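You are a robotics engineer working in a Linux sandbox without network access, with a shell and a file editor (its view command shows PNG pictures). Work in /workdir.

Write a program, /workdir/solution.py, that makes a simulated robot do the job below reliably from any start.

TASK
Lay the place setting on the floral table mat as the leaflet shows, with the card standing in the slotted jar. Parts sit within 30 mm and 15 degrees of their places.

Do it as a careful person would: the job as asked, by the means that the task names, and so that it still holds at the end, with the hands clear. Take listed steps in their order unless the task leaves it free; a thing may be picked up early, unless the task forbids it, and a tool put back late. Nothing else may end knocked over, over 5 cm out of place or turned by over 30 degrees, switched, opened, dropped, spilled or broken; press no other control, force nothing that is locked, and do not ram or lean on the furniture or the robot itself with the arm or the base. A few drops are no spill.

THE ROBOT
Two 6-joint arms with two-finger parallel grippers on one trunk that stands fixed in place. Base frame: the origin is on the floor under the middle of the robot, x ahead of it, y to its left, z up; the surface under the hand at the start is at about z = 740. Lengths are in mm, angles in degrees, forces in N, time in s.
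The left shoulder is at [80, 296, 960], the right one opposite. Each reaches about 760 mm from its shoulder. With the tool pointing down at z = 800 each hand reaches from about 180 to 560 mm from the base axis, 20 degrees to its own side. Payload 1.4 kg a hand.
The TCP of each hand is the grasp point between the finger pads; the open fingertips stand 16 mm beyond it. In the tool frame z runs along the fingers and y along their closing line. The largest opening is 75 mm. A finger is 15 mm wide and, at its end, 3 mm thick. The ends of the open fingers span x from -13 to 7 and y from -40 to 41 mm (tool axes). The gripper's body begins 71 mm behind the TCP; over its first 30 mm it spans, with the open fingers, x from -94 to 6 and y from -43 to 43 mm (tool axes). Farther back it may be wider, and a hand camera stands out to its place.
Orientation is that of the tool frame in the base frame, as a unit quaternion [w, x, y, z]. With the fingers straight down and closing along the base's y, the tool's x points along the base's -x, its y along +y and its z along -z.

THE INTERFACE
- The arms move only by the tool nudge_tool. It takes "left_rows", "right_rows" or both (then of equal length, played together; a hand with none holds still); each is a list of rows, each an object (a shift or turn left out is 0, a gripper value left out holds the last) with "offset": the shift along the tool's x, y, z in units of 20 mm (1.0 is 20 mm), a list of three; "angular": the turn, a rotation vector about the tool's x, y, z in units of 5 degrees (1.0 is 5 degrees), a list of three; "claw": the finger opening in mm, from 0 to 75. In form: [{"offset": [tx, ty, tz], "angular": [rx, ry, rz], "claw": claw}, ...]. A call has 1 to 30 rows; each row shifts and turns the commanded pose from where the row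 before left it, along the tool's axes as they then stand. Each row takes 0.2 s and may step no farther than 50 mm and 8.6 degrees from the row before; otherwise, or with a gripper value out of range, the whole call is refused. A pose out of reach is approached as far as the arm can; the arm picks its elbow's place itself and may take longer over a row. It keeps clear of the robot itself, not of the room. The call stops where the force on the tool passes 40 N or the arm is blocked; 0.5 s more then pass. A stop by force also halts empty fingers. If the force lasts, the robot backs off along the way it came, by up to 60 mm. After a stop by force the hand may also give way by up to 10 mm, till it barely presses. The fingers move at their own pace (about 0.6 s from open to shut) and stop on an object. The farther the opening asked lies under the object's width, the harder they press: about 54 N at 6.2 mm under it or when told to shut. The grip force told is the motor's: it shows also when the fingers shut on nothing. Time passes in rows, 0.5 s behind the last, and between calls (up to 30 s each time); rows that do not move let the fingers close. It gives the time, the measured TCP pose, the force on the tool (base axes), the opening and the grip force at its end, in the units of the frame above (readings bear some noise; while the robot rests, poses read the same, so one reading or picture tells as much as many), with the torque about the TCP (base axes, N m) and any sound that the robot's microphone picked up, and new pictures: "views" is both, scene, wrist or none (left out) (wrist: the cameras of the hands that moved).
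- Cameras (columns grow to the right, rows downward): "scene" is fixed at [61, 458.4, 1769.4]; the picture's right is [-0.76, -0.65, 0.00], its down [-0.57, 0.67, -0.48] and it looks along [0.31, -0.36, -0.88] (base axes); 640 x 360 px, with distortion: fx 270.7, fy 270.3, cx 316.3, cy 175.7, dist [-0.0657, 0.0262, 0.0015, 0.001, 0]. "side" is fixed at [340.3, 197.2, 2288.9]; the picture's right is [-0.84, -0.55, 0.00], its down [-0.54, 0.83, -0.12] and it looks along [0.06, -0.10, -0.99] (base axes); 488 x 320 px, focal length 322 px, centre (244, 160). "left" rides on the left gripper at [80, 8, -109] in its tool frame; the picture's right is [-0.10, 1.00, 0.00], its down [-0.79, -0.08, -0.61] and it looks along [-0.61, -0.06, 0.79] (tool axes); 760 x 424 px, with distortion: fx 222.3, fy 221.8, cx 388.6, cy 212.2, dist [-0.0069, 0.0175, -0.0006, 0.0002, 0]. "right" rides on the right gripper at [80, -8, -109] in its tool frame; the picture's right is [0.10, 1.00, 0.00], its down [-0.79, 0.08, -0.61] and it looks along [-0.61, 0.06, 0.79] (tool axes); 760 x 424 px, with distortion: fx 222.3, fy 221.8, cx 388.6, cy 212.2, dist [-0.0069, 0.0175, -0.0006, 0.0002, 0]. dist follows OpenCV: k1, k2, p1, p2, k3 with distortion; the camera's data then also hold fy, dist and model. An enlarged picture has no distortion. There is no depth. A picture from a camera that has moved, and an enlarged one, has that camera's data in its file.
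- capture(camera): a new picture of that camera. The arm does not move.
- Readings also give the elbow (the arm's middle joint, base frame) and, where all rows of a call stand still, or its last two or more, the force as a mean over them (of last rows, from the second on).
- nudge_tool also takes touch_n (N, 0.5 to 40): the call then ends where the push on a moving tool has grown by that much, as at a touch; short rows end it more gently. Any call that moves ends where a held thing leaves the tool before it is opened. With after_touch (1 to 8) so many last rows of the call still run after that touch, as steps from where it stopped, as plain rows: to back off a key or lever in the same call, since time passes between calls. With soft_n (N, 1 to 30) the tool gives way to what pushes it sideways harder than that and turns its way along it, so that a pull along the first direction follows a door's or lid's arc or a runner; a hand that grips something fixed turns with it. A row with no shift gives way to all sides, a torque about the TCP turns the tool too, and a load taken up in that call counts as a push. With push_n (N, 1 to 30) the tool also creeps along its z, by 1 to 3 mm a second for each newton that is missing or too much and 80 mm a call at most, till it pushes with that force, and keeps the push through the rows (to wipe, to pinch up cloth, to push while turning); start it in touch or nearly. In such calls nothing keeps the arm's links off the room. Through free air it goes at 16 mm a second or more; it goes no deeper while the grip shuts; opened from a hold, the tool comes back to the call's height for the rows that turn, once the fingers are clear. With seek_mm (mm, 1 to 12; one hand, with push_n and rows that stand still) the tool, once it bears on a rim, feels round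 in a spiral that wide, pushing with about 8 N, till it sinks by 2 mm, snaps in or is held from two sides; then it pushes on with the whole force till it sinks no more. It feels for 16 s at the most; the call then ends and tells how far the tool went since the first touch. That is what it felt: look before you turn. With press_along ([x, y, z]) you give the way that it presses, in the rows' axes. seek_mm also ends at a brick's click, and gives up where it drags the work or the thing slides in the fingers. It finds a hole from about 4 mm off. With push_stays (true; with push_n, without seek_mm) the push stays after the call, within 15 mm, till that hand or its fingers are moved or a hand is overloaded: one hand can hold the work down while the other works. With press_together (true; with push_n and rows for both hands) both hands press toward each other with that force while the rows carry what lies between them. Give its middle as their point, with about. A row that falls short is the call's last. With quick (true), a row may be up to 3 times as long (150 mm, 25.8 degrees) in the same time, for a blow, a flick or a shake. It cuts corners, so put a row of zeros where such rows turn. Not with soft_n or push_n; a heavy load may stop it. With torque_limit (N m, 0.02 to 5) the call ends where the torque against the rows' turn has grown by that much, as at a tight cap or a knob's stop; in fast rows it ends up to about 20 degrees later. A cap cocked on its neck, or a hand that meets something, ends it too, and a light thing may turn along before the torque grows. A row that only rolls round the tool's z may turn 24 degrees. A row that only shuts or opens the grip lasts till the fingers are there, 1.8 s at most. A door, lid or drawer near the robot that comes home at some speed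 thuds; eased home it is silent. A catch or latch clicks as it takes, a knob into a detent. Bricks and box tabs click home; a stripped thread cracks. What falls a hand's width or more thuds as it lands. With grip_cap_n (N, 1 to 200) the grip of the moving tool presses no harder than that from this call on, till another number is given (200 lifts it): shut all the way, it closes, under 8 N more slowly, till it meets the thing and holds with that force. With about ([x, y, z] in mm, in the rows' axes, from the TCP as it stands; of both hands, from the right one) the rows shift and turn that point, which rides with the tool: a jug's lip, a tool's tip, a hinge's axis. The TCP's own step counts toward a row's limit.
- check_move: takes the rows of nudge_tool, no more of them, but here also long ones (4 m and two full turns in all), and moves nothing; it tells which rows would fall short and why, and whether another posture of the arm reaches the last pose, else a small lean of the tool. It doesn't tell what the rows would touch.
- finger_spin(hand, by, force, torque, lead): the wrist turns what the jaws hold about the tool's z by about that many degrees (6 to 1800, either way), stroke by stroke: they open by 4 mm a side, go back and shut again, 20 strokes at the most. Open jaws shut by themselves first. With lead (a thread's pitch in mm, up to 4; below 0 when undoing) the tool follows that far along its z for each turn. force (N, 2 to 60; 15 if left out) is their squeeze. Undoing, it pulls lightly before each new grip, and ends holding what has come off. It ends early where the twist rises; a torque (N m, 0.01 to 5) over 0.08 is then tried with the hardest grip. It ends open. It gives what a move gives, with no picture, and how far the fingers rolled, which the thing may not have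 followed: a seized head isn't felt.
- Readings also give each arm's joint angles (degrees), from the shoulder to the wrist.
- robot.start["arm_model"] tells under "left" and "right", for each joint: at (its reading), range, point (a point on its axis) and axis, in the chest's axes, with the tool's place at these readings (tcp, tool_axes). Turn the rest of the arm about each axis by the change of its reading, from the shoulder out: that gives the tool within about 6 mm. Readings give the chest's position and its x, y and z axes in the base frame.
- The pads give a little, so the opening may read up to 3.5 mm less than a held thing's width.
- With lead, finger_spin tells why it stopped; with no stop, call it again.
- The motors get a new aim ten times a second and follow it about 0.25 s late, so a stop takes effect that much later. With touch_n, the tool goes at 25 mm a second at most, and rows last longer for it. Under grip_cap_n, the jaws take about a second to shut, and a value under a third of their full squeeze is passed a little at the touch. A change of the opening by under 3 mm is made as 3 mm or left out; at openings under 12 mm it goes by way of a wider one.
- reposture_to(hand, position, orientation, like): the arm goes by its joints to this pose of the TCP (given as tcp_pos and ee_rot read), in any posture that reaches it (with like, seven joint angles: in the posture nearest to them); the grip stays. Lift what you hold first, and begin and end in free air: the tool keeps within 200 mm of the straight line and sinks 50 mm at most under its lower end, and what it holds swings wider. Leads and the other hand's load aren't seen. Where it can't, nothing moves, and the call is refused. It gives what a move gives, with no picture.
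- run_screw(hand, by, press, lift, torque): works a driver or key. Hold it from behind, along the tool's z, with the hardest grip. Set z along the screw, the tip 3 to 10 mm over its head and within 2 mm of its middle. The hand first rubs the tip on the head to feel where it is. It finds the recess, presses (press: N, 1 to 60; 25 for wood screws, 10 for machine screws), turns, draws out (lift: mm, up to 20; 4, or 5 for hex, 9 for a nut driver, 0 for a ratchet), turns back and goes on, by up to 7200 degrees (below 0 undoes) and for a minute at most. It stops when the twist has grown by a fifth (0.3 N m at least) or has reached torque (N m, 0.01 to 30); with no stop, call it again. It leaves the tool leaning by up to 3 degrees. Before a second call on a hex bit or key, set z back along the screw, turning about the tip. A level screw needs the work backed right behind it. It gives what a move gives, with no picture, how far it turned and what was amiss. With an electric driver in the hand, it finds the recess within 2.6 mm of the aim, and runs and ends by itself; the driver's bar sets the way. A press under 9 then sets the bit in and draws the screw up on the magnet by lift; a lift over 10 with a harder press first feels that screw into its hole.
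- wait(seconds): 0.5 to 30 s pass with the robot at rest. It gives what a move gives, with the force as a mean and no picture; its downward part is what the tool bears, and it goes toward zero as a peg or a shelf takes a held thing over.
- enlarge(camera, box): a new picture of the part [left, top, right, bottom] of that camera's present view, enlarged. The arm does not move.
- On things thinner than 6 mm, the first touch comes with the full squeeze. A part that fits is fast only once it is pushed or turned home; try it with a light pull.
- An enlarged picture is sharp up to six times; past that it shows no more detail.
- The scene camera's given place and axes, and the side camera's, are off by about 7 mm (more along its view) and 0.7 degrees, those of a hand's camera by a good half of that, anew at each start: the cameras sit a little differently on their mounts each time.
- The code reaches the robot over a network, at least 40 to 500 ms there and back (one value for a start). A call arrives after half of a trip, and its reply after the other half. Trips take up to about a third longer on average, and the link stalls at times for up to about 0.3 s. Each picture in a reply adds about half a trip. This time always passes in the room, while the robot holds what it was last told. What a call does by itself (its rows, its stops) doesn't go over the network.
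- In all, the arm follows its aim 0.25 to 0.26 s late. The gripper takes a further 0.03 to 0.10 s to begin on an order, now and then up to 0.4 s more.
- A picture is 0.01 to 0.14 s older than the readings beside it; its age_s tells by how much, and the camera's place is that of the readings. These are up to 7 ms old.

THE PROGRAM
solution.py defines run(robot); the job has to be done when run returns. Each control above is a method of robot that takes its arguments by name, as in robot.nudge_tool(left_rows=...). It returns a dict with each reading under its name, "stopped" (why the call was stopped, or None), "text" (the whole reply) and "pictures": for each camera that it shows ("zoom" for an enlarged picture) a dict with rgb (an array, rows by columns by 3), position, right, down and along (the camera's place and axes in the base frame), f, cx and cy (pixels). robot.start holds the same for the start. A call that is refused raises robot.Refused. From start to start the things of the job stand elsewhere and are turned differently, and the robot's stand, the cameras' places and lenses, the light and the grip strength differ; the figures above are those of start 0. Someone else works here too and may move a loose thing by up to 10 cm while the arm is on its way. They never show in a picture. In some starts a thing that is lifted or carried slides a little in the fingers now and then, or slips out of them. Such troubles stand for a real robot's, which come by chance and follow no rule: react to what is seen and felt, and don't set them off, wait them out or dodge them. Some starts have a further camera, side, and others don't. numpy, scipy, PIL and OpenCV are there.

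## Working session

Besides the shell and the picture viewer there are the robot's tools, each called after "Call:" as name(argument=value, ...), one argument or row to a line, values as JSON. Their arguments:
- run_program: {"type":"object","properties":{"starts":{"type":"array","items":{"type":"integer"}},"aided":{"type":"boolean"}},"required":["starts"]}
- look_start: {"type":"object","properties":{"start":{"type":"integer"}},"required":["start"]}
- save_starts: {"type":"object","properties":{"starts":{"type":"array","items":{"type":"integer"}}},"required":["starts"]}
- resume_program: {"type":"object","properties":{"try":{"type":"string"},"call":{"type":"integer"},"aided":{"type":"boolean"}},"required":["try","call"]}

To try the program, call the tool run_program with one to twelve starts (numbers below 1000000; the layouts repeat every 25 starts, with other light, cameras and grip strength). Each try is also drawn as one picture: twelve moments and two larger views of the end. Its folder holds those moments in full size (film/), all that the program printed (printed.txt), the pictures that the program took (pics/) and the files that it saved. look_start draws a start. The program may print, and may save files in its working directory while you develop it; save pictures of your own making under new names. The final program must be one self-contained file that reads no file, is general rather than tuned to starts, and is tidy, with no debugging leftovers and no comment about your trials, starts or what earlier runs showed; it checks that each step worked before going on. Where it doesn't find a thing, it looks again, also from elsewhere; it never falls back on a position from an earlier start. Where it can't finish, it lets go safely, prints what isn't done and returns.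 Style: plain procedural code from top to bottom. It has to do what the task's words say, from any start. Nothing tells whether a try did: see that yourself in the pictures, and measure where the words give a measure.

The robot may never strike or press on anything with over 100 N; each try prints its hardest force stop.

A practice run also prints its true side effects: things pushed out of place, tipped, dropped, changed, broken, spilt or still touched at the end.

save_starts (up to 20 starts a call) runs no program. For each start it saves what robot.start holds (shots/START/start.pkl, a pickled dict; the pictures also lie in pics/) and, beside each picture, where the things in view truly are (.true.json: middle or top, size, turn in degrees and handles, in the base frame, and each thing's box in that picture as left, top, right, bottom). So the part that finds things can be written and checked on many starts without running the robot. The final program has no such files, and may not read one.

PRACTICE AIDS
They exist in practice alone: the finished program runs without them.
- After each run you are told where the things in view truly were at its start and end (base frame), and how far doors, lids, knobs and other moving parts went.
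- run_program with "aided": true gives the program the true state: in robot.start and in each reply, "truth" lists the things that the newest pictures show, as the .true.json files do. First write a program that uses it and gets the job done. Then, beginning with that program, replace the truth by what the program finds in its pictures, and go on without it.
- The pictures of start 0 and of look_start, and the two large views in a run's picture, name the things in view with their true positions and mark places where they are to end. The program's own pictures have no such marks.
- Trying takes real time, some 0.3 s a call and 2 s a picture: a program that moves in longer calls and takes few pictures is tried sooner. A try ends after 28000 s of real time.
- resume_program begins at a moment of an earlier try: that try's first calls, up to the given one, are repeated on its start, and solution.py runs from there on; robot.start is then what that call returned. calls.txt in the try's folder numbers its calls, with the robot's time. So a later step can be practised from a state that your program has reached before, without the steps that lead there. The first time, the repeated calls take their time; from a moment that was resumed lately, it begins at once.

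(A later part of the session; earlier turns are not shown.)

```bash
cd /workdir; cat src/50_see.py src/55_find.py
```

```text
# ---------------------------------------------------------------- finding things in pictures

KINDS = ("yellow", "gold", "blue", "green", "pale", "edge", "dark")
# The headings, and the heights above the table, at which a thing is searched for.
TURNS = {"mat": range(-15, 16, 3), "leaflet": range(-15, 16, 3), "rest": range(-90, 90, 6), "jar": range(-90, 90, 15),
         "card": range(-90, 90, 8), "block": range(-90, 90, 6), "fork": range(0, 360, 5), "spoon": range(0, 360, 5)}
HEIGHTS = {"big plate": (30, 3), "small plate": (30, 5), "fork": (2, 16), "spoon": (2, 16), "card": (7,), "block": (0,)}


def ramp(value, low, high):
    return np.clip((value - low) / (high - low), 0, 1)


def tints(rgb):
    """Red against green and green against blue."""
    return -np.diff(np.log(rgb + 8), axis=-1)


def learn_wood(views):
    """The tint of the bare table in these views, against which all colours are judged."""
    points = apply(S.things["table"], grid(np.arange(-200, 460, 15), np.arange(-600, 601, 15), [0]))
    seen = []
    for view in views:
        pixels = project(view, points)
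        seen.append(tints(sample(view.rgb, pixels[None])[0, in_mask(view.free, pixels)]))
    seen = np.vstack(seen)
    return np.median(seen[seen.sum(1) > np.percentile(seen.sum(1), 80) - 0.2], axis=0)


def kind_maps(view):
    """For each pixel, how much it is of each of the KINDS, from 0 to 1."""
    if not hasattr(view, "maps"):
        per_mm = view.lens["f"] / max(1.15 * (view.pose[2, 3] - TABLE - 15), 100)
        blur = max(0.6 * per_mm, 0.7)
        rgb = cv2.GaussianBlur(view.rgb, (0, 0), blur)
        red, warm = np.moveaxis(tints(rgb) - S.wood[view.hand], -1, 0)
        yellow = np.minimum(warm - 1.3 * red, 1.5 * warm)
        blue, green = ramp(-warm, 0.48, 0.6), ramp(np.minimum(-red - 0.1, warm - 1.3 * red - 0.1), 0.1, 0.22)
        level = np.log(rgb + 20)
        slope = np.sqrt(sum(cv2.Sobel(level, -1, *axis) ** 2 for axis in ((1, 0), (0, 1))).max(-1)) / 8 * blur
        size = 2 * int(4 * per_mm + 1) + 1
        valley = cv2.morphologyEx(level[..., 0], cv2.MORPH_BLACKHAT, np.ones((size, size)))
        pale = ramp(-red - warm, 0.15, 0.4) * (1 - blue) * (1 - green)
        view.maps = np.stack([ramp(yellow, 0.06, 0.16), ramp(yellow, 0.26, 0.4), blue, green, pale,
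                              slope ** 2 / (slope ** 2 + 0.035 ** 2), ramp(valley, 0.15, 0.7)], -1).astype(np.float32)
    return view.maps


def rings(*radii_and_heights):
    return np.vstack([ring(radius, height, 24) @ turn(2, 7 * radius)[:3, :3] for radius, height in radii_and_heights])


def pattern(*zones):
    """Points of a thing with the kind of pixel that is expected there (weight over 0) or not expected (under 0)."""
    points = np.vstack([points for _, _, points in zones])
    kinds = np.concatenate([[KINDS.index(kind)] * len(points) for kind, _, points in zones])
    weights = np.concatenate([[weight / len(points)] * len(points) for _, weight, points in zones])
    return SimpleNamespace(points=points, kinds=kinds, weights=weights / weights[weights > 0].sum())


def cutlery_pattern(head_x, head_half_width):
    x, y = np.random.default_rng(0).uniform((-104, -27), (104, 27), (1500, 2)).T
    half = np.interp(x, (-101, -100, 9, 12, *head_x), (-9, 6.5, 6.5, 2.5, *head_half_width))
    points, beyond, head = np.c_[x, y, np.full(len(x), 6.5)], np.abs(y) - half, x > 30
    return pattern(("yellow", 1, points[(beyond < 0) & ~head]), ("yellow", -1, points[(beyond > 0) & (beyond < 7) & ~head]),
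                   ("yellow", 0.6, points[(beyond < 0) & (beyond > -6) & head]), ("gold", 0.2, points[(beyond < 0) & head]),
                   ("yellow", -0.8, points[(beyond > 0) & (beyond < 7) & head]))


def card_frame(*margins):
    """Points at these distances outside the card's outline, in its plane."""
    sides = grid([0], np.outer((-1, 1), 40 + np.array(margins)).ravel(), np.arange(15, 55, 4))
    return np.vstack([sides, grid([0], np.arange(-38, 39, 4), 55 + np.array(margins))])


PATTERNS = {
    "mat": pattern(("pale", 1, np.vstack([mat_border(MAT_HALF - inset)[0][::2] for inset in (3, 16)])),
                   ("pale", -1, np.vstack([mat_border(MAT_HALF + outset)[0][::2] for outset in (3, 10)]))),
    "leaflet": pattern(
        ("pale", 1, grid([0], np.arange(-200, 201, 20), (4, 10, 30)) @ turn(1, -LEAFLET_LEAN)[:3, :3]),
        ("pale", 1, grid([0], (-206, -198, 198, 206), np.arange(10, 200, 20)) @ turn(1, -LEAFLET_LEAN)[:3, :3]),
        ("pale", -1, grid((-4, -10, -18), np.arange(-200, 201, 20), [0])),
        ("pale", -1, grid([0], (-222, -214, 214, 222), np.arange(0, 100, 10)) @ turn(1, -LEAFLET_LEAN)[:3, :3])),
    "big plate": pattern(("blue", 1, rings((108, 11), (110, 12), (113, 13), (126, 17), (128, 18), (129, 18.5))),
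                         ("blue", -1, rings((95, 6), (103, 9), (105, 10), (132, 20), (134, 20), (140, 20)))),
    "small plate": pattern(("pale", 1, rings((90, 14), (98, 18), (102, 19), (103, 20))),
                           ("pale", -1, rings((106, 20), (108, 20), (112, 20))),
                           ("edge", 1, rings((80, 10), (90, 14), (96, 17), (101, 19), (103, 20), (104, 20))),
                           ("edge", -0.7, rings((108, 20), (110, 20), (114, 20)))),
    "bowl": pattern(("pale", 1, rings((30, 67), (55, 67), (62, 67), (64, 67))), ("pale", -0.7, rings((68, 67), (70, 67), (75, 67))),
                    ("edge", 1, rings((65.5, 67), (66, 67), (66.5, 67))), ("edge", -1.3, rings((45, 67), (56, 67), (60, 67), (62, 67)))),
    "glass": pattern(("green", 1, rings((15, 100), (26, 100), (29, 100), (10, 60), (20, 20))),
                     ("green", -1, rings((32, 100), (34, 100), (39, 100))),
                     ("edge", 0.5, rings((30, 100), (31, 100))), ("edge", -0.5, rings((24, 100), (36, 100)))),
    "rest": pattern(("blue", 1, grid(np.arange(-47, 48, 15.6), (-82, -70, 70, 82), [18])),
                    ("blue", 1, grid((-47, -38, 0, 38, 47), np.arange(-60, 61, 20), [8])),
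                    ("blue", -1, grid(np.arange(-45, 46, 15), (-96, -89, 89, 96), [12])),
                    ("blue", -1, grid((-61, -54, 54, 61), np.arange(-75, 76, 25), [8]))),
    "jar": pattern(("pale", 1, rings((8, 43), (14, 43), (19, 33))), ("pale", -0.6, rings((28, 28), (33, 28))),
                   ("edge", 1, rings((15.3, 43), (18, 38), (21, 31))), ("edge", -0.7, rings((31, 28), (35, 28))),
                   ("edge", -0.7, grid((-10, -8, -6, 6, 8, 10), (-6, -3, 0, 3, 6), [43])),
                   ("dark", 1, grid((-0.6, 0, 0.6), np.arange(-14, 15, 2), [41]))),
    "card": pattern(("pale", 1, card_frame(-1.5, -4, -9, -18)), ("pale", -0.7, card_frame(1.5, 4, 9)),
                    ("pale", -0.6, grid(np.arange(-16, 17, 8), (-47, 47), [13])), ("blue", -1, card_frame(2, 7)),
                    ("edge", 0.6, card_frame(0, -5)), ("edge", -0.6, card_frame(6, 10))),
    "slotted card": pattern(("dark", 1, card_frame(-4)), ("edge", 0.6, card_frame(-4)),
                            ("edge", 0.6, grid([0], np.arange(-20, 21, 4), (34, 37, 40))),
                            ("edge", -1.2, grid([0], np.arange(-30, 31, 5), (19, 22, 25))),
                            ("edge", -0.6, grid([0], (-30, -27, 27, 30), np.arange(28, 44, 4)))),
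    "block": pattern(("dark", 1, grid((-0.7, 0, 0.7), np.arange(-39, 40, 3), [19.5])),
                     ("edge", 1, grid((-1.5, 1.5), np.arange(-39, 40, 3), [19.5])),
                     ("edge", 0.6, np.vstack([grid((-20, 20), np.arange(-48, 49, 8), [20]), grid((-14, -5, 5, 14), (-50, 50), [20])])),
                     ("edge", -1.5, grid((-14, -9, 9, 14), np.arange(-42, 43, 7), [20])), ("dark", -0.5, grid([0], (-47, -44, 44, 47), [20])),
                     ("pale", -1, grid((-12, 12), np.arange(-42, 43, 14), [20]))),
    "spoon": cutlery_pattern((32, 35, 41, 51, 64, 77, 87, 93, 96, 97), (2.5, 8.5, 14, 18.3, 20, 18.3, 14, 8.5, 0, -9)),
    "fork": cutlery_pattern((29, 38, 50, 73, 96, 97), (2.5, 8, 13, 11.5, 10, -9)),
}


def trust(name, view, points, faces):
    """How much a view tells about points of a thing: nothing where they are hidden, more where they show large
    and from above. The card tells little when it is not seen from one of the directions that it may face."""
    distance = norm(view.pose[:3, 3] - points, axis=-1)
    rays = (view.pose[:3, 3] - points) / distance[:, None]
    seen = in_mask(view.free, project(view, points))
    seen[seen] = ~hidden(view.pose[:3, 3], points[seen], screens(name))
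    facing = 0.2 + np.minimum(8 * ((rays @ faces) ** 2).mean(-1), 3) if name == "card" else 1
    return seen * facing * np.minimum(view.lens["f"] / distance, 2) * np.clip(rays[:, 2], 0, 0.85) ** 3


def kinds_at(view, points, kinds):
    maps = kind_maps(view)
    u, v = np.moveaxis(np.rint(project(view, points)).astype(int), -1, 0)
    return maps[np.clip(v, 0, len(maps) - 1), np.clip(u, 0, maps.shape[1] - 1), kinds]


def screens(name):
    """The things that may hide a thing."""
    return all_but(name, "rest", "walls", "unseen", *CUTLERY, *SUPPORTS, *STANDS.get(name, ()))


def in_jar(name, pose):
    return name == "card" and pose[2, 3] > TABLE + 20


def fit(name, pose, views, reach, rounds=12, in_depth=False):
    """The pose near the given one at which a thing's pattern fits the views best, its score and the share seen."""
    slotted = in_jar(name, pose)
    shape, in_depth = PATTERNS["slotted card" if slotted else name], in_depth or slotted
    shares = np.array([trust(name, view, apply(pose, shape.points), pose[:3, :1]) for view in views])
    shares /= np.maximum(shares.sum(0), 0.1)
    used = [(view, share * shape.weights) for view, share in zip(views, shares) if share.mean() > 0.03]
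    seen = (np.abs(shape.weights) @ sum(shares)) / np.abs(shape.weights).sum()
    spread = reach * np.array([1, 1, 1.7 * in_depth, (name in TURNS) * 60 / bounds(name)[1][:2].max(), 1.3 * in_depth])
    middle, scatter = np.zeros(5), np.eye(5)
    random = np.random.default_rng(0)
    for _ in range(rounds):
        tried = np.vstack([middle, random.multivariate_normal(middle, scatter, 120)])
        x, y, z, yaw, pitch = (tried * spread).T
        poses = shift(x, y, z) @ pose @ turn(2, yaw) @ turn(1, pitch)
        scores = sum((kinds_at(view, apply(poses, shape.points), shape.kinds) @ weights for view, weights in used), np.zeros(121))
        best = tried[np.argsort(0.004 * (tried ** 2).sum(1) - scores)[:20]]
        middle, scatter = best.mean(0), 0.35 * scatter + 0.65 * np.cov(best.T)
    return SimpleNamespace(pose=poses[0], score=scores[0] / max(seen, 0.6), seen=seen)


def guesses(name, views, centre, reach, heights):
    """The most promising poses of a thing on the table within reach of a centre."""
    step = 4.0
    shape = PATTERNS[name]
    low, high = (apply(S.things["table"], [bounds("table")[side]])[0, :2] for side in (0, 1))
    xs, ys = (np.arange(max(c - reach, a + 20), min(c + reach, b - 20), step) for c, a, b in zip(centre, low, high))
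    pad = int(norm(shape.points[:, :2], axis=1).max() / step) + 2
    wide = [axis[0] + step * np.arange(-pad, len(axis) + pad) for axis in (xs, ys)]
    coarse = grid(wide[0][::4], wide[1][::4], [TABLE + heights[0] + shape.points[:, 2].mean()])
    shares = [trust(name, view, coarse, np.eye(3)[:, :2]).reshape(len(wide[0][::4]), -1) for view in views]
    total = np.maximum(sum(shares), 0.1)
    used = [(view, np.kron(share / total, np.ones((4, 4)))[:len(wide[0]), :len(wide[1])])
            for view, share in zip(views, shares) if share.any()]
    blind = 0.5 * (1 - sum((share for _, share in used), np.zeros((len(wide[0]), len(wide[1]))))).astype(np.float32)
    layers, found = {}, []
    kept = np.random.default_rng(0).choice(len(shape.points), 150, p=np.abs(shape.weights) / np.abs(shape.weights).sum())
    for height in heights:
        for yaw in TURNS.get(name, [0]):
            score = np.zeros((len(xs), len(ys)), np.float32)
            for (x, y, z), kind, weight in zip(apply(turn(2, yaw), shape.points[kept]), shape.kinds[kept], shape.weights[kept]):
                z = TABLE + 6 * round((height + z) / 6)
                if z not in layers:
                    points = grid(*wide, [z]).reshape(len(wide[0]), -1, 3)
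                    layers[z] = np.zeros((len(KINDS),) + points.shape[:2], np.float32)
                    for view, share in used:
                        layers[z][:, share > 0] += kinds_at(view, points[share > 0], slice(None)).T * share[share > 0]
                i, j = pad + round(x / step), pad + round(y / step)
                window = np.s_[i:i + len(xs), j:j + len(ys)]
                score += layers[z][kind][window] if weight > 0 else -layers[z][kind][window] - blind[window]
            for i, j in np.argwhere((score == cv2.dilate(score, np.ones((11, 11)))) & (score > max(0.7 * score.max(), 0))):
                found.append((score[i, j], xs[i], ys[j], TABLE + height, yaw))
    best = []
    for _, x, y, z, yaw in sorted(found, reverse=True):
        if len(best) < 12 and all(np.hypot(x - a, y - b) > 25 or abs(wrap(yaw - c)) > 25 for a, b, _, c in best):
            best.append((x, y, z, yaw))
    return [standing(*spot) for spot in best]


def put_on_support(name, pose):
    """The pose with the height of what the thing stands on there."""
    height = ground(pose[:3, 3]) if name != "mat" else MAT_TOP
    for stand, rise in STANDS.get(name, {}).items():
        if stand in S.things and apart(pose, S.things[stand]) < bounds(stand)[1][0]:
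            height = max(height, S.things[stand][2, 3] + rise)
    return standing(*pose[:2, 3], height, yaw_of(pose))


def resting(pose):
    """The pose that a piece of cutlery takes there, on the two highest supports before and behind its middle."""
    along = np.arange(-94.0, 85, 6)
    level = standing(*pose[:2, 3], TABLE, yaw_of(pose))
    columns = apply(level, grid(along, (-3, 3), np.arange(30))).reshape(len(along), -1, 3)
    supports = [name for name in ("mat", "rest", "block", *PLATES) if name in S.things]
    tops = np.where(room_distance(columns, supports) < 0.5, columns[..., 2], TABLE).max(1) - TABLE
    back, front = along < 0, along > 0
    slopes = (tops[front] - tops[back, None]) / (along[front] - along[back, None])
    heights = tops[back, None] - slopes * along[back, None]
    return level @ shift(0, 0, heights.max()) @ turn(1, -np.degrees(np.arctan(slopes.flat[heights.argmax()])))


def refit(name, pose, views):
    """A fine fit. Cutlery gets the height at which it must rest, unless it clearly lies higher."""
    found = free = fit(name, pose, views, 2, 10, name in CUTLERY)
    if name in CUTLERY:
        for reach in (4, 2):
            found = fit(name, resting(found.pose), views, reach, 6)
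        found.pose = resting(found.pose)
    return free if (free.pose - found.pose)[2, 3] > 22 and free.score > found.score else found


def occupied(name, pose):
    """Whether another known thing is where the middle of this one would be."""
    if name in CUTLERY:
        other = S.things.get(CUTLERY[name == "spoon"])
        return other is not None and (np.abs(apply(inv(other) @ pose, grid((-50, 50), [0], [0]))[:, :2]) < (130, 6)).all()
    stack = next((stack for stack in STACKS if name in stack), ())
    others = all_but(name, "walls", "unseen", *SUPPORTS, *CUTLERY, *stack)
    column = apply(pose, grid([0], [0], np.arange(1, bounds(name)[1][2], 3)))
    return name not in ("mat", "leaflet") and room_distance(column, others).min() < 0


def search(name, views, centre, reach):
    """The fits of a thing within reach of a centre, the best first."""
    poses = guesses(name, views, centre, reach, HEIGHTS.get(name, (4,)))
    poses = [pose if name in CUTLERY or name == "card" or pose[2, 3] > TABLE + 20 else put_on_support(name, pose) for pose in poses]
    poses = [pose for pose in poses if not occupied(name, pose)][:5]
    if name in S.things and norm(S.things[name][:2, 3] - centre) < reach:
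        poses += list(S.things[name] @ shift(0, np.arange(-18, 19, 9) if in_jar(name, S.things[name]) else [0], 0))
    fits = sorted((fit(name, pose, views, 4, 6, name in CUTLERY) for pose in poses), key=lambda found: -found.score)
    distinct = [found for i, found in enumerate(fits) if all(apart(found.pose, other.pose) > 20 for other in fits[:i])]
    return sorted((refit(name, found.pose, views) for found in distinct[:3] if found.score > 0.15), key=lambda found: -found.score)


# ---------------------------------------------------------------- keeping track of things

LIKELY, SURE, PLAIN = 0.3, 0.42, 0.56


def hand_for(pose):
    """The hand that looks at a place."""
    return S.working if S.working and abs(pose[1, 3]) < 130 else HANDS[int(pose[1, 3] < 0)]


def believe(name, pose):
    """Note where a thing is, and with it the stand that it must be on."""
    S.things[name] = pose
    if name in PLATES and pose[2, 3] > TABLE + 20:
        S.things[name.replace("plate", "riser")] = shift(0, 0, -30) @ pose
    if name == "card" and pose[2, 3] < TABLE + 20:
        S.things["block"] = shift(0, 0, -7) @ pose


def mistaken(name, found, views):
    """Whether what was found as the fork is rather the spoon, or the other way round."""
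    return name in CUTLERY and fit(CUTLERY[name == "spoon"], found.pose, views, 2, 10).score > found.score + 0.03


def confirm(name, known=True):
    """Look closely at a thing where it is believed to be, and put the belief right. False if it is not there.
    A poorer fit will do for a known thing that shows just where it is expected."""
    for _ in range(2):
        believed, views, fits = S.things[name], [], []
        for _ in range(4):
            view = look_at(hand_for(believed), name, views)
            views += [view] if view else []
            fits = search(name, views, believed[:2, 3], 50) if len(views) >= 2 else []
            fits = [found for found in fits if not mistaken(name, found, views)]
            if len(views) >= 2 and (not fits or fits[0].seen > 0.7 and not LIKELY < fits[0].score < SURE):
                break
        elsewhere = PLAIN if known and name == "jar" else SURE
        if not fits or fits[0].score < (LIKELY if known and apart(fits[0].pose, believed) < 8 else elsewhere):
            return False
        believe(name, fits[0].pose)
        if apart(believed, fits[0].pose) < 25:
            break
    return True


def pick_out(name, views, centre, reach, closely):
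    """Search the views for a thing and note where it is. False if it is not in them."""
    before = dict(S.things)
    S.things.pop(name, None)
    for found in search(name, views, centre, reach):
        believe(name, found.pose)
        if found.score > PLAIN and not closely or found.score > LIKELY and confirm(name, False):
            return True
    S.things = before
    return False


def find_anywhere(name, views, closely):
    """Search the whole table for a thing, with new views from elsewhere for as long as it does not show."""
    centre, reach = (S.things["mat"][:2, 3] + (270, 0), 160) if name == "leaflet" else (S.things["table"][:2, 3], 900)
    for _ in range(3):
        if views and pick_out(name, views, centre, reach, closely):
            return
        views = [view for hand in HANDS for view in sweep(hand, table_points(hand), 4)]
    raise Unfinished(f"the {name} is not to be found")


def locate(name):
    """Make sure where a thing is now: where it was, near there, or anywhere."""
    if S.reading["clock"] > TIME_LIMIT:
        raise Unfinished("the job takes too long")
    if name in CUTLERY and apart(S.things[name], S.things["rest"]) < 160:
        confirm("rest")
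    if not confirm(name):
        believed = S.things[name]
        views = sweep(hand_for(believed), believed[:3, 3] + grid(*[np.arange(-180, 181, 60)] * 2, [0]), 3)
        if not pick_out(name, views, believed[:2, 3], 200, True):
            find_anywhere(name, [], True)


def glance(name, pose, reach, hands=HANDS):
    """Fit a thing near a pose in new pictures of those cameras that see it from where they are; None if none does."""
    points = apply(pose, PATTERNS[name].points[::5])
    views = [take_view(hand, outline(name, pose, 25)) for hand in hands
             if sight(hand, true_camera(hand, read_joints(hand))[None], points).mean() > 0.06]
    found = fit(name, pose, views, reach) if views else None
    return found if found and found.seen > 0.3 else None


def mat_views():
    """Wide views of the mat; if they show it moved, the belief is put right."""
    mat = S.things["mat"]
    points = apply(mat, grid(np.arange(-170, 171, 68), np.arange(-225, 226, 75), [0]))
    views = sweep(S.working or "left", points, 3)
    for found in search("mat", views, mat[:2, 3], 130)[:1]:
        if found.score > SURE and norm(apply(found.pose @ inv(mat), points) - points, axis=1).max() > 9:
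            S.things["mat"] = found.pose
    return views


def check_mat():
    found = glance("mat", S.things["mat"], 4, [S.working or "left"])
    if found and (found.score < SURE or apart(found.pose, S.things["mat"]) > 8):
        mat_views()


def survey():
    """Find everything on the table."""
    views = []
    for hand in HANDS[::-1]:
        views += sweep(hand, table_points(hand), 5)
        S.wood[hand] = learn_wood([view for view in views if view.hand == hand])
    for name in ("leaflet", *PLATES, "bowl", "glass", "rest", "jar", "card"):
        find_anywhere(name, views, False)
    del S.things["unseen"]
    for name in CUTLERY:
        find_anywhere(name, views, True)
```

```bash
cd /workdir; cat src/60_plan.py
```

```text
# ---------------------------------------------------------------- choosing grasps and moves

# For each part: its width where it is held, the opening to come and go with, and the openings that tell it is held.
WIDTHS = {"big plate": 4, "small plate": 4, "bowl": 4, "fork": 13, "spoon": 13, "glass": 62, "jar": 46, "card": 1,
          "block": 68}
OPENINGS = {"big plate": 24, "small plate": 24, "bowl": 26, "fork": 30, "spoon": 30, "glass": 75, "jar": 60, "card": 54,
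            "block": 68}
WIDER_OPENINGS = {"fork": (48, 39), "spoon": (48, 39), "jar": (72, 66)}
PUSH_OPENINGS = {"card": 12, "block": 68}
HELD_WIDTHS = {"big plate": (1.5, 10), "small plate": (1.5, 10), "bowl": (1.5, 11), "fork": (7, 17), "spoon": (7, 17),
               "glass": (52, 67), "jar": (36, 52), "card": (-1, 4)}
PLATE_TIP = {"big plate": 2.5, "small plate": 4.0}
LIFT, PRESS = 25.0, 8.0
PUSH_RADIUS, NEAR_HOME = 82.0, 30.0


def grasps(name):
    """Tool poses in a part's frame as the fingers come to it and as they then hold it, and a cost for each."""
    around, sides, zero = np.arange(0, 360, 10), (0, 180), [0]
    # Columns: azimuth, grip point (x, y, z), lean, tilt about the closing line, flip, twist and lean forced on the part.
    if name in PLATES:
        inner, edge = np.array(PROFILES[name][0][-2:])
        radius, height = edge + 10 * (inner - edge) / norm(inner - edge)
        lean = -np.degrees(np.arctan2(*(edge - inner)))
        skews = zero if S.things[name][2, 3] > TABLE + 20 else (0, 5)
        rows = grid(around, zero, [radius], [height], [lean], np.arange(-40, 41, 10), sides, zero, skews)
    elif name == "bowl":
        rows = grid(around, zero, [62], [58], [-17], np.arange(-45, 46, 15), sides, zero, zero)
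    elif name == "glass":
        rows = grid(around, zero, zero, [68], zero, np.arange(-70, 71, 10), zero, zero, zero)
    elif name == "jar":
        rows = grid(around, zero, zero, (23, 27), np.arange(-39, 40, 13), np.arange(-56, 57, 8), zero, zero, zero)
    elif name in CUTLERY:
        rows = grid(sides, (-82, -58, -34, -10), zero, [6.5], (-24, -18, -9, 0, 9, 18, 24), np.arange(-52.5, 53, 10.5), zero,
                    (-30, -15, 0, 15, 30), zero)
        rows[:, 1] *= np.cos(np.radians(rows[:, 0]))
    else:
        rows = grid((-90, 90), (-32, -16, 0, 16, 32), zero, [46], zero, np.arange(-60, 61, 15), zero,
                    np.arange(-60, 61, 12), np.arange(-42, 43, 7))
    azimuth, x, y, z, lean, tilt, flip, twist, skew = rows.T
    point = turn(2, azimuth) @ shift(x, y, z)
    fingers = turn(0, lean) @ turn(1, 180 + tilt) @ turn(2, flip)
    cost = np.abs(tilt) / (3 if name in PLATES else 8) + np.hypot(twist, skew) + 25 * (np.hypot(twist, skew) > 0)
    if name in CUTLERY:
        lowest = apply(point @ fingers, fingertips(WIDTHS[name]))[..., 2].min(-1)
        fingers = fingers @ shift(0, 0, (0.5 - lowest) / fingers[:, 2, 2])
        cost += lean ** 2 / 30 + np.abs(np.abs(x) - 10) / 8
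    elif name == "jar":
        cost += np.abs(lean) * 0.7 + 2 * (z - 23)
    come = point @ turn(2, twist) @ turn(0, skew) @ fingers
    if name == "card":
        across, along, depth = np.moveaxis(apply(inv(come), grid(zero, np.arange(-40, 41, 8), np.arange(15, 56, 8))), -1, 0)
        by_fingers = (depth < 18) & (across < 10) & (across > 0.8 * depth - 20)
        cost += np.abs(x) / 8 + np.maximum(2 * np.abs(skew) - 30, 0) - np.abs(twist) / 3
        cost[(np.abs(along) * by_fingers).max(-1) > OPENINGS[name] / 2 - 2] = np.inf
    usable = np.isfinite(cost)
    return SimpleNamespace(come=come[usable], hold=(point @ fingers)[usable], cost=cost[usable])


def backed(name, tools):
    """Tool poses from which the fingers come to a part: straight back, or up the slope of a plate's rim."""
    if name not in PLATES:
        return tools @ shift(0, 0, -45)
    x, z = tools[..., 2, 0], tools[..., 2, 2]
    return tools @ shift(37 * x / np.hypot(x, z), 0, 37 * z / np.hypot(x, z))


def opening_for(name, pose):
    """The opening with which to come to a part at this pose or leave it; small where a plate's rim is low."""
    return 13 if name in PLATES and pose[2, 3] < TABLE + 20 else OPENINGS[name]


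def overhang(name):
    """How far a part has to be drawn out from under the robot's platform before it can be lifted."""
    points = apply(S.things[name], surface_points(name))
    under = np.abs(points[:, 1]) < bounds("trunk")[1][1] + 15
    return np.max(PLATFORM_FRONT + 12 - points[under, 0], initial=0)


def within_reach(hand, tools):
    error = S.error[hand]
    return joint_margin(hand, solve_joints(inv(foot(hand, error)) @ tools) - error[:6]) > 0


def stance_cost(hand, name, tools, draw_out=0, passing=False):
    """How awkward it is to take or leave a part with the tool at these poses, or only to pass through them;
    infinite where it cannot be done."""
    cost = np.full(tools.shape[:-2], np.inf)
    near = within_reach(hand, tools)
    tools = tools[near]
    joints = joints_for(hand, np.stack([tools] if passing else [tools, backed(name, tools), shift(draw_out, 0, LIFT) @ tools], 1))
    margin = joint_margin(hand, joints).min(-1)
    room = np.full(len(joints), -1.0)
    width, opening = (OPENINGS if name == "jar" else WIDTHS)[name], OPENINGS[name]
    beneath = [other for other in (*SUPPORTS, *STANDS.get(name, ())) if other in S.things]
    for batch in np.array_split(np.flatnonzero(margin > 0), 1 + len(joints) // 1000):
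        batch = batch[clearance(hand, joints[batch, 0], width, beneath) > -2.5]
        room[batch] = clearance(hand, joints[batch], opening, all_but(name, *beneath)).min(-1)
    cost[near] = np.where(room > 1, np.maximum(14 - margin, 0) + 1.5 * np.maximum(16 - room, 0), np.inf)
    return cost


def take_costs(name, options):
    """For each hand and each of these grasps, how awkward it is to take the part where it is. A grasp like one that
    has missed costs more."""
    tools = S.things[name] @ options.come
    repeats = sum(norm((tools - missed) * (60, 60, 60, 1), axis=(1, 2)) < 25 for missed in S.missed)
    return options.cost + 12 * repeats + [stance_cost(hand, name, tools, overhang(name)) for hand in HANDS]


def set_down_tools(name, places, holds):
    """Tool poses for setting a part down. A plate is tipped on its far edge to keep the hand off what is below."""
    tools = places[:, None] @ holds
    if name in PLATES:
        foot_radius = PROFILES[name][0][1][0]
        azimuth = np.degrees(np.arctan2(holds[:, 1, 3], holds[:, 0, 3]))
        edge = turn(2, azimuth) @ shift(-foot_radius, 0, 0)
        tools = places[:, None] @ (edge @ turn(1, -PLATE_TIP[name]) @ inv(edge) @ holds)
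    return tools


def place_of(name):
    return S.things["mat"] @ shift(*PLACES[name])


def final_poses(name):
    """The poses in which to lay a part, and a cost for each."""
    place = place_of(name)
    if name == "card":
        jar = S.things["jar"]
        return (jar @ standing(0, 0, STANDS["card"]["jar"], 180 * (abs(yaw_of(jar)) > 90)))[None], np.zeros(1)
    if name == "small plate":
        place = shift(*np.clip((S.things["big plate"] - place)[:2, 3], -10, 10), 0) @ place
    yaws = np.array((-4, 0, 4) if name in CUTLERY else (0, 180) if name == "jar" else range(0, 360, 10))
    offsets = np.vstack([np.zeros(3), ring(5 if name == "small plate" else 12, 0, 4)])
    poses = place @ shift(*offsets.T)[:, None] @ turn(2, yaws)
    cost = norm(offsets, axis=1)[:, None] + np.abs(yaws) * (name in CUTLERY)
    return poses.reshape(-1, 4, 4), cost.ravel()


def in_the_way(name, pose, names, gap):
    """Which of the named things lie within the gap of the part's outline at this pose, seen from above."""
    outline = cv2.convexHull(apply(pose, surface_points(name))[:, :2].astype(np.float32))
    return [other for other in names
            if max(cv2.pointPolygonTest(outline, tuple(point), True)
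                   for point in apply(S.things[other], surface_points(other))[:, :2]) > -gap]


def spare_poses(name):
    """Free poses on the mat or the table where a part can wait, clear of the places that are still to be filled."""
    mat = S.things["mat"]
    spots = grid(np.arange(-170, 331, 50), np.arange(-450, 451, 50), np.arange(0, 360, 30))
    poses = mat @ standing(spots[:, 0], spots[:, 1], 0, spots[:, 2])
    points = apply(poses, surface_points(name))
    on_mat = (np.abs(apply(inv(mat), points)[..., :2]) - MAT_HALF).max(-1)
    poses[on_mat.min(-1) > 0, 2, 3] = TABLE
    free = (on_mat.max(-1) < -5) | (on_mat.min(-1) > 8)
    free &= (np.abs(apply(inv(S.things["table"]), points)[..., :2] - (130, 0)) < (320, 590)).all((-1, -2))
    free &= room_distance(points, all_but(name, *SUPPORTS)).min(-1) > 18
    free &= norm(points - apply(S.things[name], surface_points(name)), axis=-1).max(-1) > 45
    for other in list(PLACES)[:list(PLACES).index(name) + 1]:
        local = apply(inv(place_of(other)), points)
        free &= distance_to(other, local).min(-1) > (25 if other != name else -FAR)
    return poses[free]


def push_tools(name, side=1):
    """Tool poses in the block's frame just before and at the touch, and a cost for each. With its card in it, the
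    block is pushed at one end; the empty block is pushed at its near side with the fingers spread, which also turns it."""
    if name == "card":
        heading, half = turn(2, 90 * side), 50
        yaw, lean, tilt, flip = grid((-15, 0, 15), np.arange(-45, 46, 5), (0, 15, 30, 45), [180]).T
    else:
        heading, half = np.eye(4), 20
        yaw, lean, tilt, flip = grid([0], (-7, 0, 7), np.arange(34, 55, 4), [0]).T
    fingers = turn(2, yaw) @ turn(0, lean) @ turn(1, 180 - tilt) @ turn(2, flip)
    x, y, z = np.moveaxis(apply(fingers, fingertips(PUSH_OPENINGS[name])), -1, 0)
    come, touch = (heading @ shift(-half - gap - x.max(-1), -y.mean(-1), 4 - z.min(-1)) @ fingers for gap in (12, 0))
    return come, touch, np.abs(yaw) + np.abs(lean) / 4 + tilt / 8


def push_costs(name, ways, come, touch):
    """For each hand, way of the block and pair of tool poses, how awkward the push is at its worst."""
    present, costs = S.things, []
    S.things = {other: pose for other, pose in present.items() if other not in (name, "block")}
    for hand in HANDS:
        cost = stance_cost(hand, name, ways[:, :1] @ come)
        for index in range(ways.shape[1] - 1, 0, -1):
            i, j = np.nonzero(np.isfinite(cost))
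            there = stance_cost(hand, name, ways[i, index] @ touch[j], passing=index < ways.shape[1] - 1)
            cost[i, j] = np.maximum(cost[i, j], there)
        costs.append(cost)
    S.things = present
    return np.array(costs)


def plan_push(name, way):
    """How the fingertips push the block along a way of poses, or None."""
    come, touch, cost = push_tools(name, np.sign((inv(way[0]) @ way[-1])[1, 3]))
    blocks = np.concatenate([way[:1]] + [between(a, b, 25) for a, b in zip(way, way[1:])])
    cost = cost + 2 * push_costs(name, blocks[None], come, touch)[:, 0]
    side, i = np.unravel_index(cost.argmin(), cost.shape)
    if np.isinf(cost.min()):
        return None
    return SimpleNamespace(name=name, hand=HANDS[side], goal=way[-1], take=way[0] @ come[i], stroke=np.array(way) @ touch[i],
                           come=inv(S.things[name]) @ way[0] @ come[i], clear=way[-1] @ come[i])


def block_slides(goal):
    """Whether the block can slide from where it is to this pose without meeting anything."""
    blocks = np.concatenate([S.things["block"][None], between(S.things["block"], goal, 20)])
    gaps = room_distance(apply(blocks, surface_points("block")), all_but("card", "block", "table")).min(-1)
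    return gaps.min() > min(gaps[0] - 1.5, 5)


def block_home():
    return S.things["block"] if S.block_home is None else S.block_home


def block_miss(blocks):
    """How far from its home the block is at these poses, with its turn counted in."""
    cosine = np.clip((inv(block_home()) @ blocks)[..., 0, 0], -1, 1)
    return np.hypot(apart(blocks, block_home()), 1.7 * np.degrees(np.arccos(cosine)))


def ways_home(blocks):
    """Ways on which spread fingers can push the empty block toward its home: a curve as tight as it will take, and
    then straight ahead."""
    relative = inv(blocks) @ block_home()
    yaws = np.degrees(np.arctan2(relative[..., 1, :1], relative[..., 0, :1])) + np.arange(-24, 25, 4)
    pivots = shift(0, np.sign(yaws) * PUSH_RADIUS, 0)
    curves = [blocks[..., None, :, :] @ pivots @ turn(2, share * yaws) @ inv(pivots) for share in np.linspace(0, 1, 5)]
    ends = curves[-1] @ shift(np.maximum((inv(curves[-1]) @ block_home())[..., 0, 3], 0), 0, 0)
    return np.stack([*curves, ends], -3)


def card_exits():
    """A card that leans in its slot wedges there and takes the block along. So where the hand reaches it only aslant,
    it first draws the block nearer and turns it until the card can stand upright. These are the poses in which card
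    and block may part, the cheapest first; the hand can push the block back from each."""
    x, y, yaw = grid(np.arange(-110, 21, 10), (-15, 0, 15), np.arange(-63, 64, 7)).T
    blocks = block_home() @ standing(x, y, 0, yaw)
    free = np.array([block_slides(block) for block in blocks])
    cost = np.where(free, np.hypot(x, y) / 6 + np.abs(yaw) / 4, np.inf)
    back, card = free & (block_miss(blocks) > NEAR_HOME), S.things["card"]
    S.things["card"] = final_poses("card")[0][0]
    ways = ways_home(blocks[back])
    ways = ways[np.arange(len(ways)), block_miss(ways[:, :, -1]).argmin(-1)]
    pushes = push_costs("block", ways[:, [0, 2, 4, 5]], *push_tools("block")[:2]).min((0, 2))
    S.things["card"], miss = card, block_miss(ways[:, -1])
    cost[back] += 10 + miss / 2 + 2 * np.maximum(miss - NEAR_HOME, 0) + pushes / 2
    lean = np.array([0, 4, 12, 20, 30, 40])
    cost = cost[:, None] + lean + 60 * (lean > 4)
    i, j = np.unravel_index(np.argsort(cost, None)[:np.isfinite(cost).sum()], cost.shape)
    cards = blocks[i] @ shift(-20, 0, 0) @ turn(1, -lean[j]) @ shift(20, 0, STANDS["card"]["block"])
    return SimpleNamespace(blocks=blocks[i], cards=cards, cost=cost[i, j])


def plan_lift(move, exits):
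    """Note in the move the tool poses by which the part is taken off its place, and what that costs."""
    out = shift([0, move.draw_out], 0, 3) @ move.take if move.draw_out else []
    move.lift = np.array([*out, shift(move.draw_out, 0, 0) @ move.take @ inv(move.hold) @ shift(0, 0, LIFT) @ move.hold])
    if exits:
        tools = exits.cards @ move.hold
        near = np.flatnonzero(within_reach(move.hand, tools))[:80]
        cost = exits.cost[near] + stance_cost(move.hand, "card", tools[near]) / 2
        move.cost += cost.min(initial=np.inf)
        for i in near[np.argsort(cost)[:1]]:
            move.block, move.lift = exits.blocks[i], shift(0, 0, [0, LIFT + 10]) @ tools[i]


def over(move):
    """The tool's pose before the part is lowered to its goal."""
    return shift(0, 0, LIFT + 12 * (move.name == "card")) @ move.leave


def can_carry(move):
    """Whether there is a way to the part, and on from the lifted part to over its goal; that is noted in the move."""
    pose = S.things.pop(move.name)
    S.load = SimpleNamespace(hand=move.hand, name=move.name, pose=inv(move.hold))
    ends = joints_for(move.hand, np.array([move.lift[-1], over(move)]))
    move.way = find_way(move.hand, *ends, WIDTHS[move.name])
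    S.load, S.things[move.name] = None, pose
    before = joints_for(move.hand, backed(move.name, move.take))
    return move.way is not None and find_way(move.hand, parked(move.hand), before, OPENINGS[move.name]) is not None


def shortlist(moves):
    """The moves that are worth a closer check: the cheapest and a spread of others; for the card, one for each hold."""
    moves = sorted(moves, key=lambda move: move.cost)
    if moves and moves[0].name == "card":
        return sorted({(move.hand, move.hold.tobytes()): move for move in moves[::-1]}.values(), key=lambda move: move.cost)
    return moves[:6] + moves[6:150:6]


def plan_move(name, goals, goal_cost, steps=3):
    """The first move of the cheapest chain of moves that takes a part to one of the goals, or None."""
    options = grasps(name)
    takes = S.things[name] @ options.come
    draw_out = overhang(name)
    take_cost = dict(zip(HANDS, take_costs(name, options)))
    plain = np.argsort(options.cost)[:650]
    exits = card_exits() if name == "card" and S.things[name][2, 3] < TABLE + 20 else None
    best, least, steps = None, np.inf, 1 if name == "card" else steps
    for step in range(steps * np.isfinite(list(take_cost.values())).any()):
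        candidates = []
        for hand in HANDS:
            usable = np.flatnonzero(np.isfinite(take_cost[hand]))
            leaves = set_down_tools(name, goals, options.hold[usable])
            cost = take_cost[hand][usable] + goal_cost[:, None] + stance_cost(hand, name, leaves)
            goal, grasp = np.nonzero(np.isfinite(cost))
            swing = joints_for(hand, leaves[goal, grasp]) - joints_for(hand, takes[usable[grasp]])
            for total, j, i in zip(cost[goal, grasp] + norm(swing, axis=1) / 25, goal, grasp):
                candidates.append(SimpleNamespace(name=name, hand=hand, cost=total, goal=goals[j], leave=leaves[j, i],
                                                  take=takes[usable[i]], come=options.come[usable[i]],
                                                  hold=options.hold[usable[i]], last=step == 0, draw_out=draw_out))
        for move in shortlist(candidates):
            if move.cost < least:
                plan_lift(move, exits)
            if move.cost < least and can_carry(move):
                best, least = move, move.cost
        if step == steps - 1 or least < 35 * (step + 1):
            break
        spares, holds = spare_poses(name), options.hold[plain]
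        onward = np.full(len(spares), np.inf)
        for hand in HANDS:
            rest = (goal_cost[:, None] + stance_cost(hand, name, goals[:, None] @ holds)).min(0) + options.cost[plain]
            usable = np.argsort(rest)[:min(60, np.isfinite(rest).sum())]
            there = stance_cost(hand, name, spares[:, None] @ holds[usable]) + rest[usable]
            onward = np.minimum(onward, there.min(1, initial=np.inf))
        kept = np.argsort(onward)[:min(250, np.isfinite(onward).sum())]
        goals, goal_cost = spares[kept], onward[kept] + 20
        if not len(kept):
            break
    return best
```

```bash
cd /workdir; cat src/70_handle.py src/80_clear.py src/85_start.py src/90_task.py
```

```text
# ---------------------------------------------------------------- taking and setting down

def holding(move):
    low, high = HELD_WIDTHS[move.name]
    return low < opening_now(move.hand) < high


def opening_to_take(move):
    """The opening with which to come to the part; for a small one as wide as there is room for."""
    joints = joints_for(move.hand, np.array([move.take, backed(move.name, move.take)]))
    for opening in WIDER_OPENINGS.get(move.name, ()):
        if (clearance(move.hand, joints, opening, all_but(move.name, *SUPPORTS)).min() > 7
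                and clearance(move.hand, joints, opening, SUPPORTS).min() > -4):
            return opening
    return opening_for(move.name, S.things[move.name])


def come_to(move):
    """Bring the open hand to just before the part and correct its aim. False if the part is not where it was."""
    hand, name = move.hand, move.name
    before, opening = joints_for(hand, backed(name, move.take)), opening_to_take(move)
    if not travel(hand, before, opening):
        park(hand)
        if not travel(hand, before, opening):
            return False
    settle(hand)
    found = glance(name, S.things[name], 4) if name != "block" else None
    if found is None:
        return True
    # One camera tells only how far the part lies off its line of sight.
    offset, ray = (found.pose @ move.come - move.take)[:3, 3], (move.take - true_camera(hand, read_joints(hand)))[:3, 3]
    offset -= ray * (ray @ offset) / (ray @ ray)
    if found.score < LIKELY or norm(offset) > 15:
        first_doubt = name not in S.doubted or apart(S.doubted[name], S.things[name]) > 10
        S.doubted[name] = S.things[name]
        return not first_doubt
    corrected = shift(*offset * (1, 1, 0)) @ move.take
    if name not in PLATES and joint_margin(hand, joints_for(hand, corrected)) > -2:
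        move.take = corrected
        glide(hand, backed(name, move.take), trim=S.trim[hand])
    return True


def allow_for_depth(move):
    """Tell from the hand's height how deep the card sits in the fingers, and shift the rest of the move to suit."""
    lean = np.arccos(min((move.come @ inv(move.hold))[2, 2], 1))
    height, seat = (tool_now(move.hand) - S.things["card"])[2, 3], STANDS["card"]["block"]
    depth = (height + seat - 20 * np.sin(lean)) / np.cos(lean) - seat
    change = inv(move.hold) @ shift(0, 0, np.clip(depth - move.hold[2, 3], -10, 20)) @ move.hold
    move.hold, move.lift, move.leave = move.hold @ change, move.lift @ change, move.leave @ change
    move.way = joints_for(move.hand, true_tool(move.hand, move.way) @ change)


def take(move):
    """Close the fingers on the part. False, with the hand open and drawn back, if they do not hold it."""
    hand, name = move.hand, move.name
    reached = glide(hand, move.take, 4, trim=S.trim[hand]) and (name not in ("jar", "card") or settle(hand, 3, 2))
    reached = reached and norm(aim_miss(hand)[:3]) < 12
    if reached and name in CUTLERY:
        beneath = apply(S.things[name], [move.hold[:3, 3] * (1, 0, 0)])[0]
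        press = np.clip(PRESS - (beneath[2] - ground(beneath)), 3, PRESS)
        glide(hand, shift(0, 0, -press) @ move.take, 2, trim=S.trim[hand], opening=20)
    if reached and name == "card":
        set_fingers(hand, 0, grip_cap_n=5)
    if reached:
        set_fingers(hand, 0, grip_cap_n=200)
    if not (reached and holding(move)):
        S.missed.append(move.take)
        draw_back(hand, name, move.take)
        return False
    if name == "card":
        allow_for_depth(move)
    del S.things[name]
    S.load = SimpleNamespace(hand=hand, name=name, pose=inv(move.hold))
    return True


def draw_back(hand, name, tool):
    set_fingers(hand, opening_for(name, S.things[name]))
    glide(hand, backed(name, tool), 7, trim=S.trim[hand])


def let_go(hand):
    """Open the hand where it is and draw it back; the part is believed to be on what lies below."""
    name = S.load.name
    S.things[name] = put_on_support(name, tool_now(hand) @ S.load.pose)
    S.load = None
    if MASS[name] > 0.1:
        stay(hand, 3, S.trim[hand])
    draw_back(hand, name, true_tool(hand, S.aim[hand]))


def carry(move):
    """Take up the held part's weight, lift it and bring it over its goal. False if that does not work."""
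    hand = move.hand
    corners = [true_tool(hand, S.aim[hand]), *move.lift]
    if hasattr(move, "block"):
        S.block_home, S.things["block"] = block_home(), move.block
    lift = np.concatenate([corners[:1]] * 3 + [between(a, b, 7) for a, b in zip(corners, corners[1:])])
    if follow(hand, np.vstack([joints_for(hand, lift), move.way])) and norm(aim_miss(hand)[:3]) < 20:
        return holding(move)
    for _ in range(3):
        if not holding(move):
            return False
        if travel(hand, move.way[-1]):
            return holding(move)
        follow(hand, paced(joint_line(S.aim[hand], raised(hand, S.aim[hand], 15))))
    return False


def set_down(move):
    """Lower the held part to its goal. False if it stops higher than a slide in the fingers would explain."""
    settle(move.hand, 3)
    glide(move.hand, move.leave, 4, trim=S.trim[move.hand])
    return (tool_now(move.hand) - move.leave)[2, 3] < (35 if move.name in ("glass", "jar") else 18)


def lower_card(move, sideways):
    """Lower the card over the slot, so far to one side. Returns how high it stays above its seat."""
    hand = move.hand
    seated = move.leave @ inv(move.hold) @ shift(sideways, 0, 0) @ move.hold
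    glide(hand, shift(0, 0, 22) @ seated, 6, trim=S.trim[hand])
    for _ in range(5):
        if abs(aim_miss(hand)[1]) < 0.8 and norm(aim_miss(hand)[:3]) < 3:
            break
        settle(hand, 0, 1)
    glide(hand, shift(0, 0, -3) @ seated, 2, trim=S.trim[hand])
    return (tool_now(hand) - seated)[2, 3]


def slot_card(move):
    """Find the jar's slot from beside it and lower the card in, trying to either side until it sinks."""
    hand, heights = move.hand, {}
    glide(hand, over(move) @ shift(0, -25 * SIDE[hand], 0))
    found = glance("jar", S.things["jar"], 3, [hand])
    if found and found.score > LIKELY:
        S.things["jar"] = found.pose
    else:
        locate("jar")
    move.leave = final_poses("card")[0][0] @ move.hold
    if not travel(hand, joints_for(hand, over(move))):
        return False
    for sideways in (0, 2, -2, 4, -4, 1, -1, 3, -3, 6, -6, 8, -8):
        heights[sideways] = lower_card(move, sideways)
        if heights[sideways] < max(6, np.median(list(heights.values())) - 7):
            return True
        glide(hand, shift(0, 0, 25) @ true_tool(hand, S.aim[hand]), 6, trim=S.trim[hand])
        lowest = min(heights, key=heights.get)
        if heights[lowest] < np.median(list(heights.values())) - 7:
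            if lower_card(move, lowest) < heights[lowest] + 3:
                return True
            glide(hand, shift(0, 0, 25) @ true_tool(hand, S.aim[hand]), 6, trim=S.trim[hand])
    return False


def put_back(move):
    """Return the held part to where it was taken."""
    if travel(move.hand, joints_for(move.hand, move.lift[-1])):
        for tool in (*move.lift[-2::-1], move.take):
            glide(move.hand, tool, 4)


def carry_out(move):
    """Make one move. The hand ends empty, and the part is believed to be where the hand left or lost it."""
    if not come_to(move) or not take(move):
        return
    arrived = False
    try:
        arrived = carry(move) and (slot_card if move.name == "card" else set_down)(move)
    finally:
        if not arrived and holding(move):
            put_back(move)
        let_go(move.hand)


# ---------------------------------------------------------------- making room

AWKWARD = 80.0


def set_aside(name, poses):
    """Move a part that is in the way to one of these poses. False if there is no such move."""
    move = plan_move(name, poses, apart(poses, S.things[name]) / 30, 1) if len(poses) else None
    if move:
        carry_out(move)
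        locate(name)
    return move is not None


def push_block(move):
    hand, name = move.hand, move.name
    S.block_home = block_home()
    if come_to(move):
        if glide(hand, move.take, 8, trim=S.trim[hand], opening=PUSH_OPENINGS[name]):
            corners = [move.take, *move.stroke]
            stroke = np.concatenate([between(a, b, 4) for a, b in zip(corners, corners[1:])])
            follow(hand, joints_for(hand, stroke), trim=S.trim[hand])
        believe(name, move.goal @ inv(S.things["block"]) @ S.things[name])
        glide(hand, backed(name, move.clear), 7, trim=S.trim[hand])
    if name == "card":
        locate(name)


def push_block_aside(name):
    """Push the block along a free way, and one by which it can go back, if that makes a part much easier to take."""
    present, block = dict(S.things), S.things["block"]
    best, least = None, take_costs(name, grasps(name)).min() - 25
    for along in np.outer((35, 45, 60, 75, 90, 110), (1, -1)).ravel():
        goal = block @ shift(0, along, 0)
        if block_slides(goal) and plan_push("card", [goal, block]) and (move := plan_push("card", [block, goal])):
            believe("card", goal @ inv(block) @ S.things["card"])
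            cost = take_costs(name, grasps(name)).min() + abs(along) / 5
            S.things = dict(present)
            if cost < least:
                best, least = move, cost
    if best:
        push_block(best)
    return best is not None


def return_block():
    """Push the block back to where it stood, with its card or without."""
    for _ in range(3 * (S.block_home is not None)):
        if in_jar("card", S.things["card"]):
            name = "block"
            confirm(name)
            ways = ways_home(S.things["block"])
        else:
            name, along = "card", (inv(S.things["block"]) @ block_home())[1, 3]
            ways = S.things["block"] @ shift(0, along * np.array([(0, 1), (0, 0.8), (0, 0.6)]), 0)
        miss, misses = block_miss(S.things["block"]), block_miss(ways[:, -1])
        moves = (plan_push(name, ways[i]) for i in np.argsort(misses) if miss > max(NEAR_HOME, misses[i] + 8))
        move = next(filter(None, moves), None)
        if move is None:
            break
        push_block(move)


def make_room(name, waiting, cost):
    """Shift a waiting thing that keeps the hand from a much better move of a part. False if there is none."""
    if "card" in waiting and apart(S.things["card"], S.things[name]) < 300 and S.shifted.count((name, "card")) < 2:
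        locate("card")
        if push_block_aside(name):
            S.shifted.append((name, "card"))
            return True
    present, loose = S.things, [other for other in waiting if other != "card" and (name, other) not in S.shifted]
    S.things = {other: pose for other, pose in present.items() if other not in loose}
    move = plan_move(name, *final_poses(name)) if loose else None
    S.things = present
    if move is None or move.cost > cost - 30:
        return False
    tools = np.array([move.take, move.leave])
    joints = joints_for(move.hand, np.concatenate([tools, backed(name, tools), shift(0, 0, LIFT) @ tools]))
    centres, radii = arm_balls(move.hand, joints, OPENINGS[name])
    centres, radii = centres.reshape(-1, 3), np.tile(radii, len(joints))
    other = min(loose, key=lambda other: room_distance(centres, [other], radii).min())
    S.shifted.append((name, other))
    locate(other)
    poses = spare_poses(other)
    return set_aside(other, poses[(distance_to(other, apply(inv(poses), centres)) - radii).min(-1) > 15])


def wake(robot):
    S.robot, S.reading, S.working, S.load, S.block_home = robot, robot.start, None, None, None
    S.random, S.wood, S.doubted, S.shifted, S.missed = np.random.default_rng(0), {}, {}, [], []
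    S.error = {hand: ERROR_MEAN.copy() for hand in HANDS}
    S.aim = {hand: read_joints(hand) for hand in HANDS}
    S.command, S.trim, S.slack = dict(S.aim), dict.fromkeys(HANDS, 0.0), dict.fromkeys(HANDS, np.zeros(6))
    S.lens = {hand: robot.start["pictures"][hand] for hand in HANDS}
    S.mount = {hand: inv(foot(hand) @ chain(S.aim[hand])[-1]) @ given_pose(S.lens[hand]) for hand in HANDS}
    S.library = {hand: posture_library(hand) for hand in HANDS}
    S.things = {"trunk": np.eye(4), "mat": shift(390, 0, MAT_TOP), "unseen": shift(350, 0, TABLE),
                "walls": shift(350, -115, TABLE)}
    for hand in HANDS:
        park(hand)


def calibrate_arms():
    views = [view for hand in HANDS for view in calibrate(hand)]
    for softness in (30, 6, 2):
        fit_arms(views, softness)
    S.things["table"] = S.things["walls"] = S.things["unseen"] = shift(0, 0, TABLE - MAT_TOP) @ S.things["mat"]
    return views


# ---------------------------------------------------------------- the job

def is_laid(name):
    pose, place = S.things[name], place_of(name)
    turned = wrap(yaw_of(pose) - yaw_of(place), 360 if name in CUTLERY else 180) if name in TURNS else 0
    distance, angle, height = (25, 12, 18) if name == "card" else (21, 9, 8)
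    return apart(pose, place) < distance and abs(turned) < angle and abs((pose - place)[2, 3]) < height


def lay(name):
    """Bring a part to its place, in as many moves as it takes."""
    steps = 3
    for _ in range(10):
        locate(name)
        if name == "card":
            return_block()
        if apart(S.things[name], place_of(name)) < 120:
            check_mat()
        if is_laid(name):
            return
        waiting = [other for other in PLACES if other != name and not is_laid(other)]
        blocking = in_the_way(name, place_of(name), waiting, 8) if name != "card" else []
        if blocking:
            locate(blocking[0])
            if not set_aside(blocking[0], spare_poses(blocking[0])):
                raise Unfinished(f"the {blocking[0]} is in the way of the {name} and cannot be moved")
            continue
        move = plan_move(name, *final_poses(name), steps)
        if (move is None or move.cost > AWKWARD) and make_room(name, waiting, move.cost if move else np.inf):
            continue
        if move is None:
            raise Unfinished(f"the arms find no way to move the {name}")
        carry_out(move)
        steps = 3 if move.last else max(steps - 1, 2)
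    raise Unfinished(f"the {name} does not come to lie in its place")


def out_of_place():
    """The parts that a new look does not show in their places. A card that stands in its place vouches for the jar."""
    views, missing = mat_views(), []
    for name in list(PLACES)[::-1]:
        if name == "jar" and "card" not in missing:
            continue
        found = fit(name, S.things[name], views, 4)
        plain = name != "card" and found.score > SURE and apart(found.pose, S.things[name]) < 8
        if not (is_laid(name) and (plain or confirm(name) and is_laid(name))):
            missing.insert(0, name)
    return missing


def run(robot):
    missing = list(PLACES)
    wake(robot)
    try:
        calibrate_arms()
        survey()
        for _ in range(3):
            try:
                for name in missing:
                    lay(name)
            except Unfinished as reason:
                print(reason)
            missing = out_of_place()
            if not missing or S.reading["clock"] > TIME_LIMIT:
                break
        if block_miss(S.things["block"]) > NEAR_HOME:
            return_block()
    except (Unfinished, robot.Refused) as reason:
        print(reason)
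    for hand in HANDS:
        park(hand)
    print("Not done: " + ", ".join(missing) if missing else "The place setting is laid.")
```

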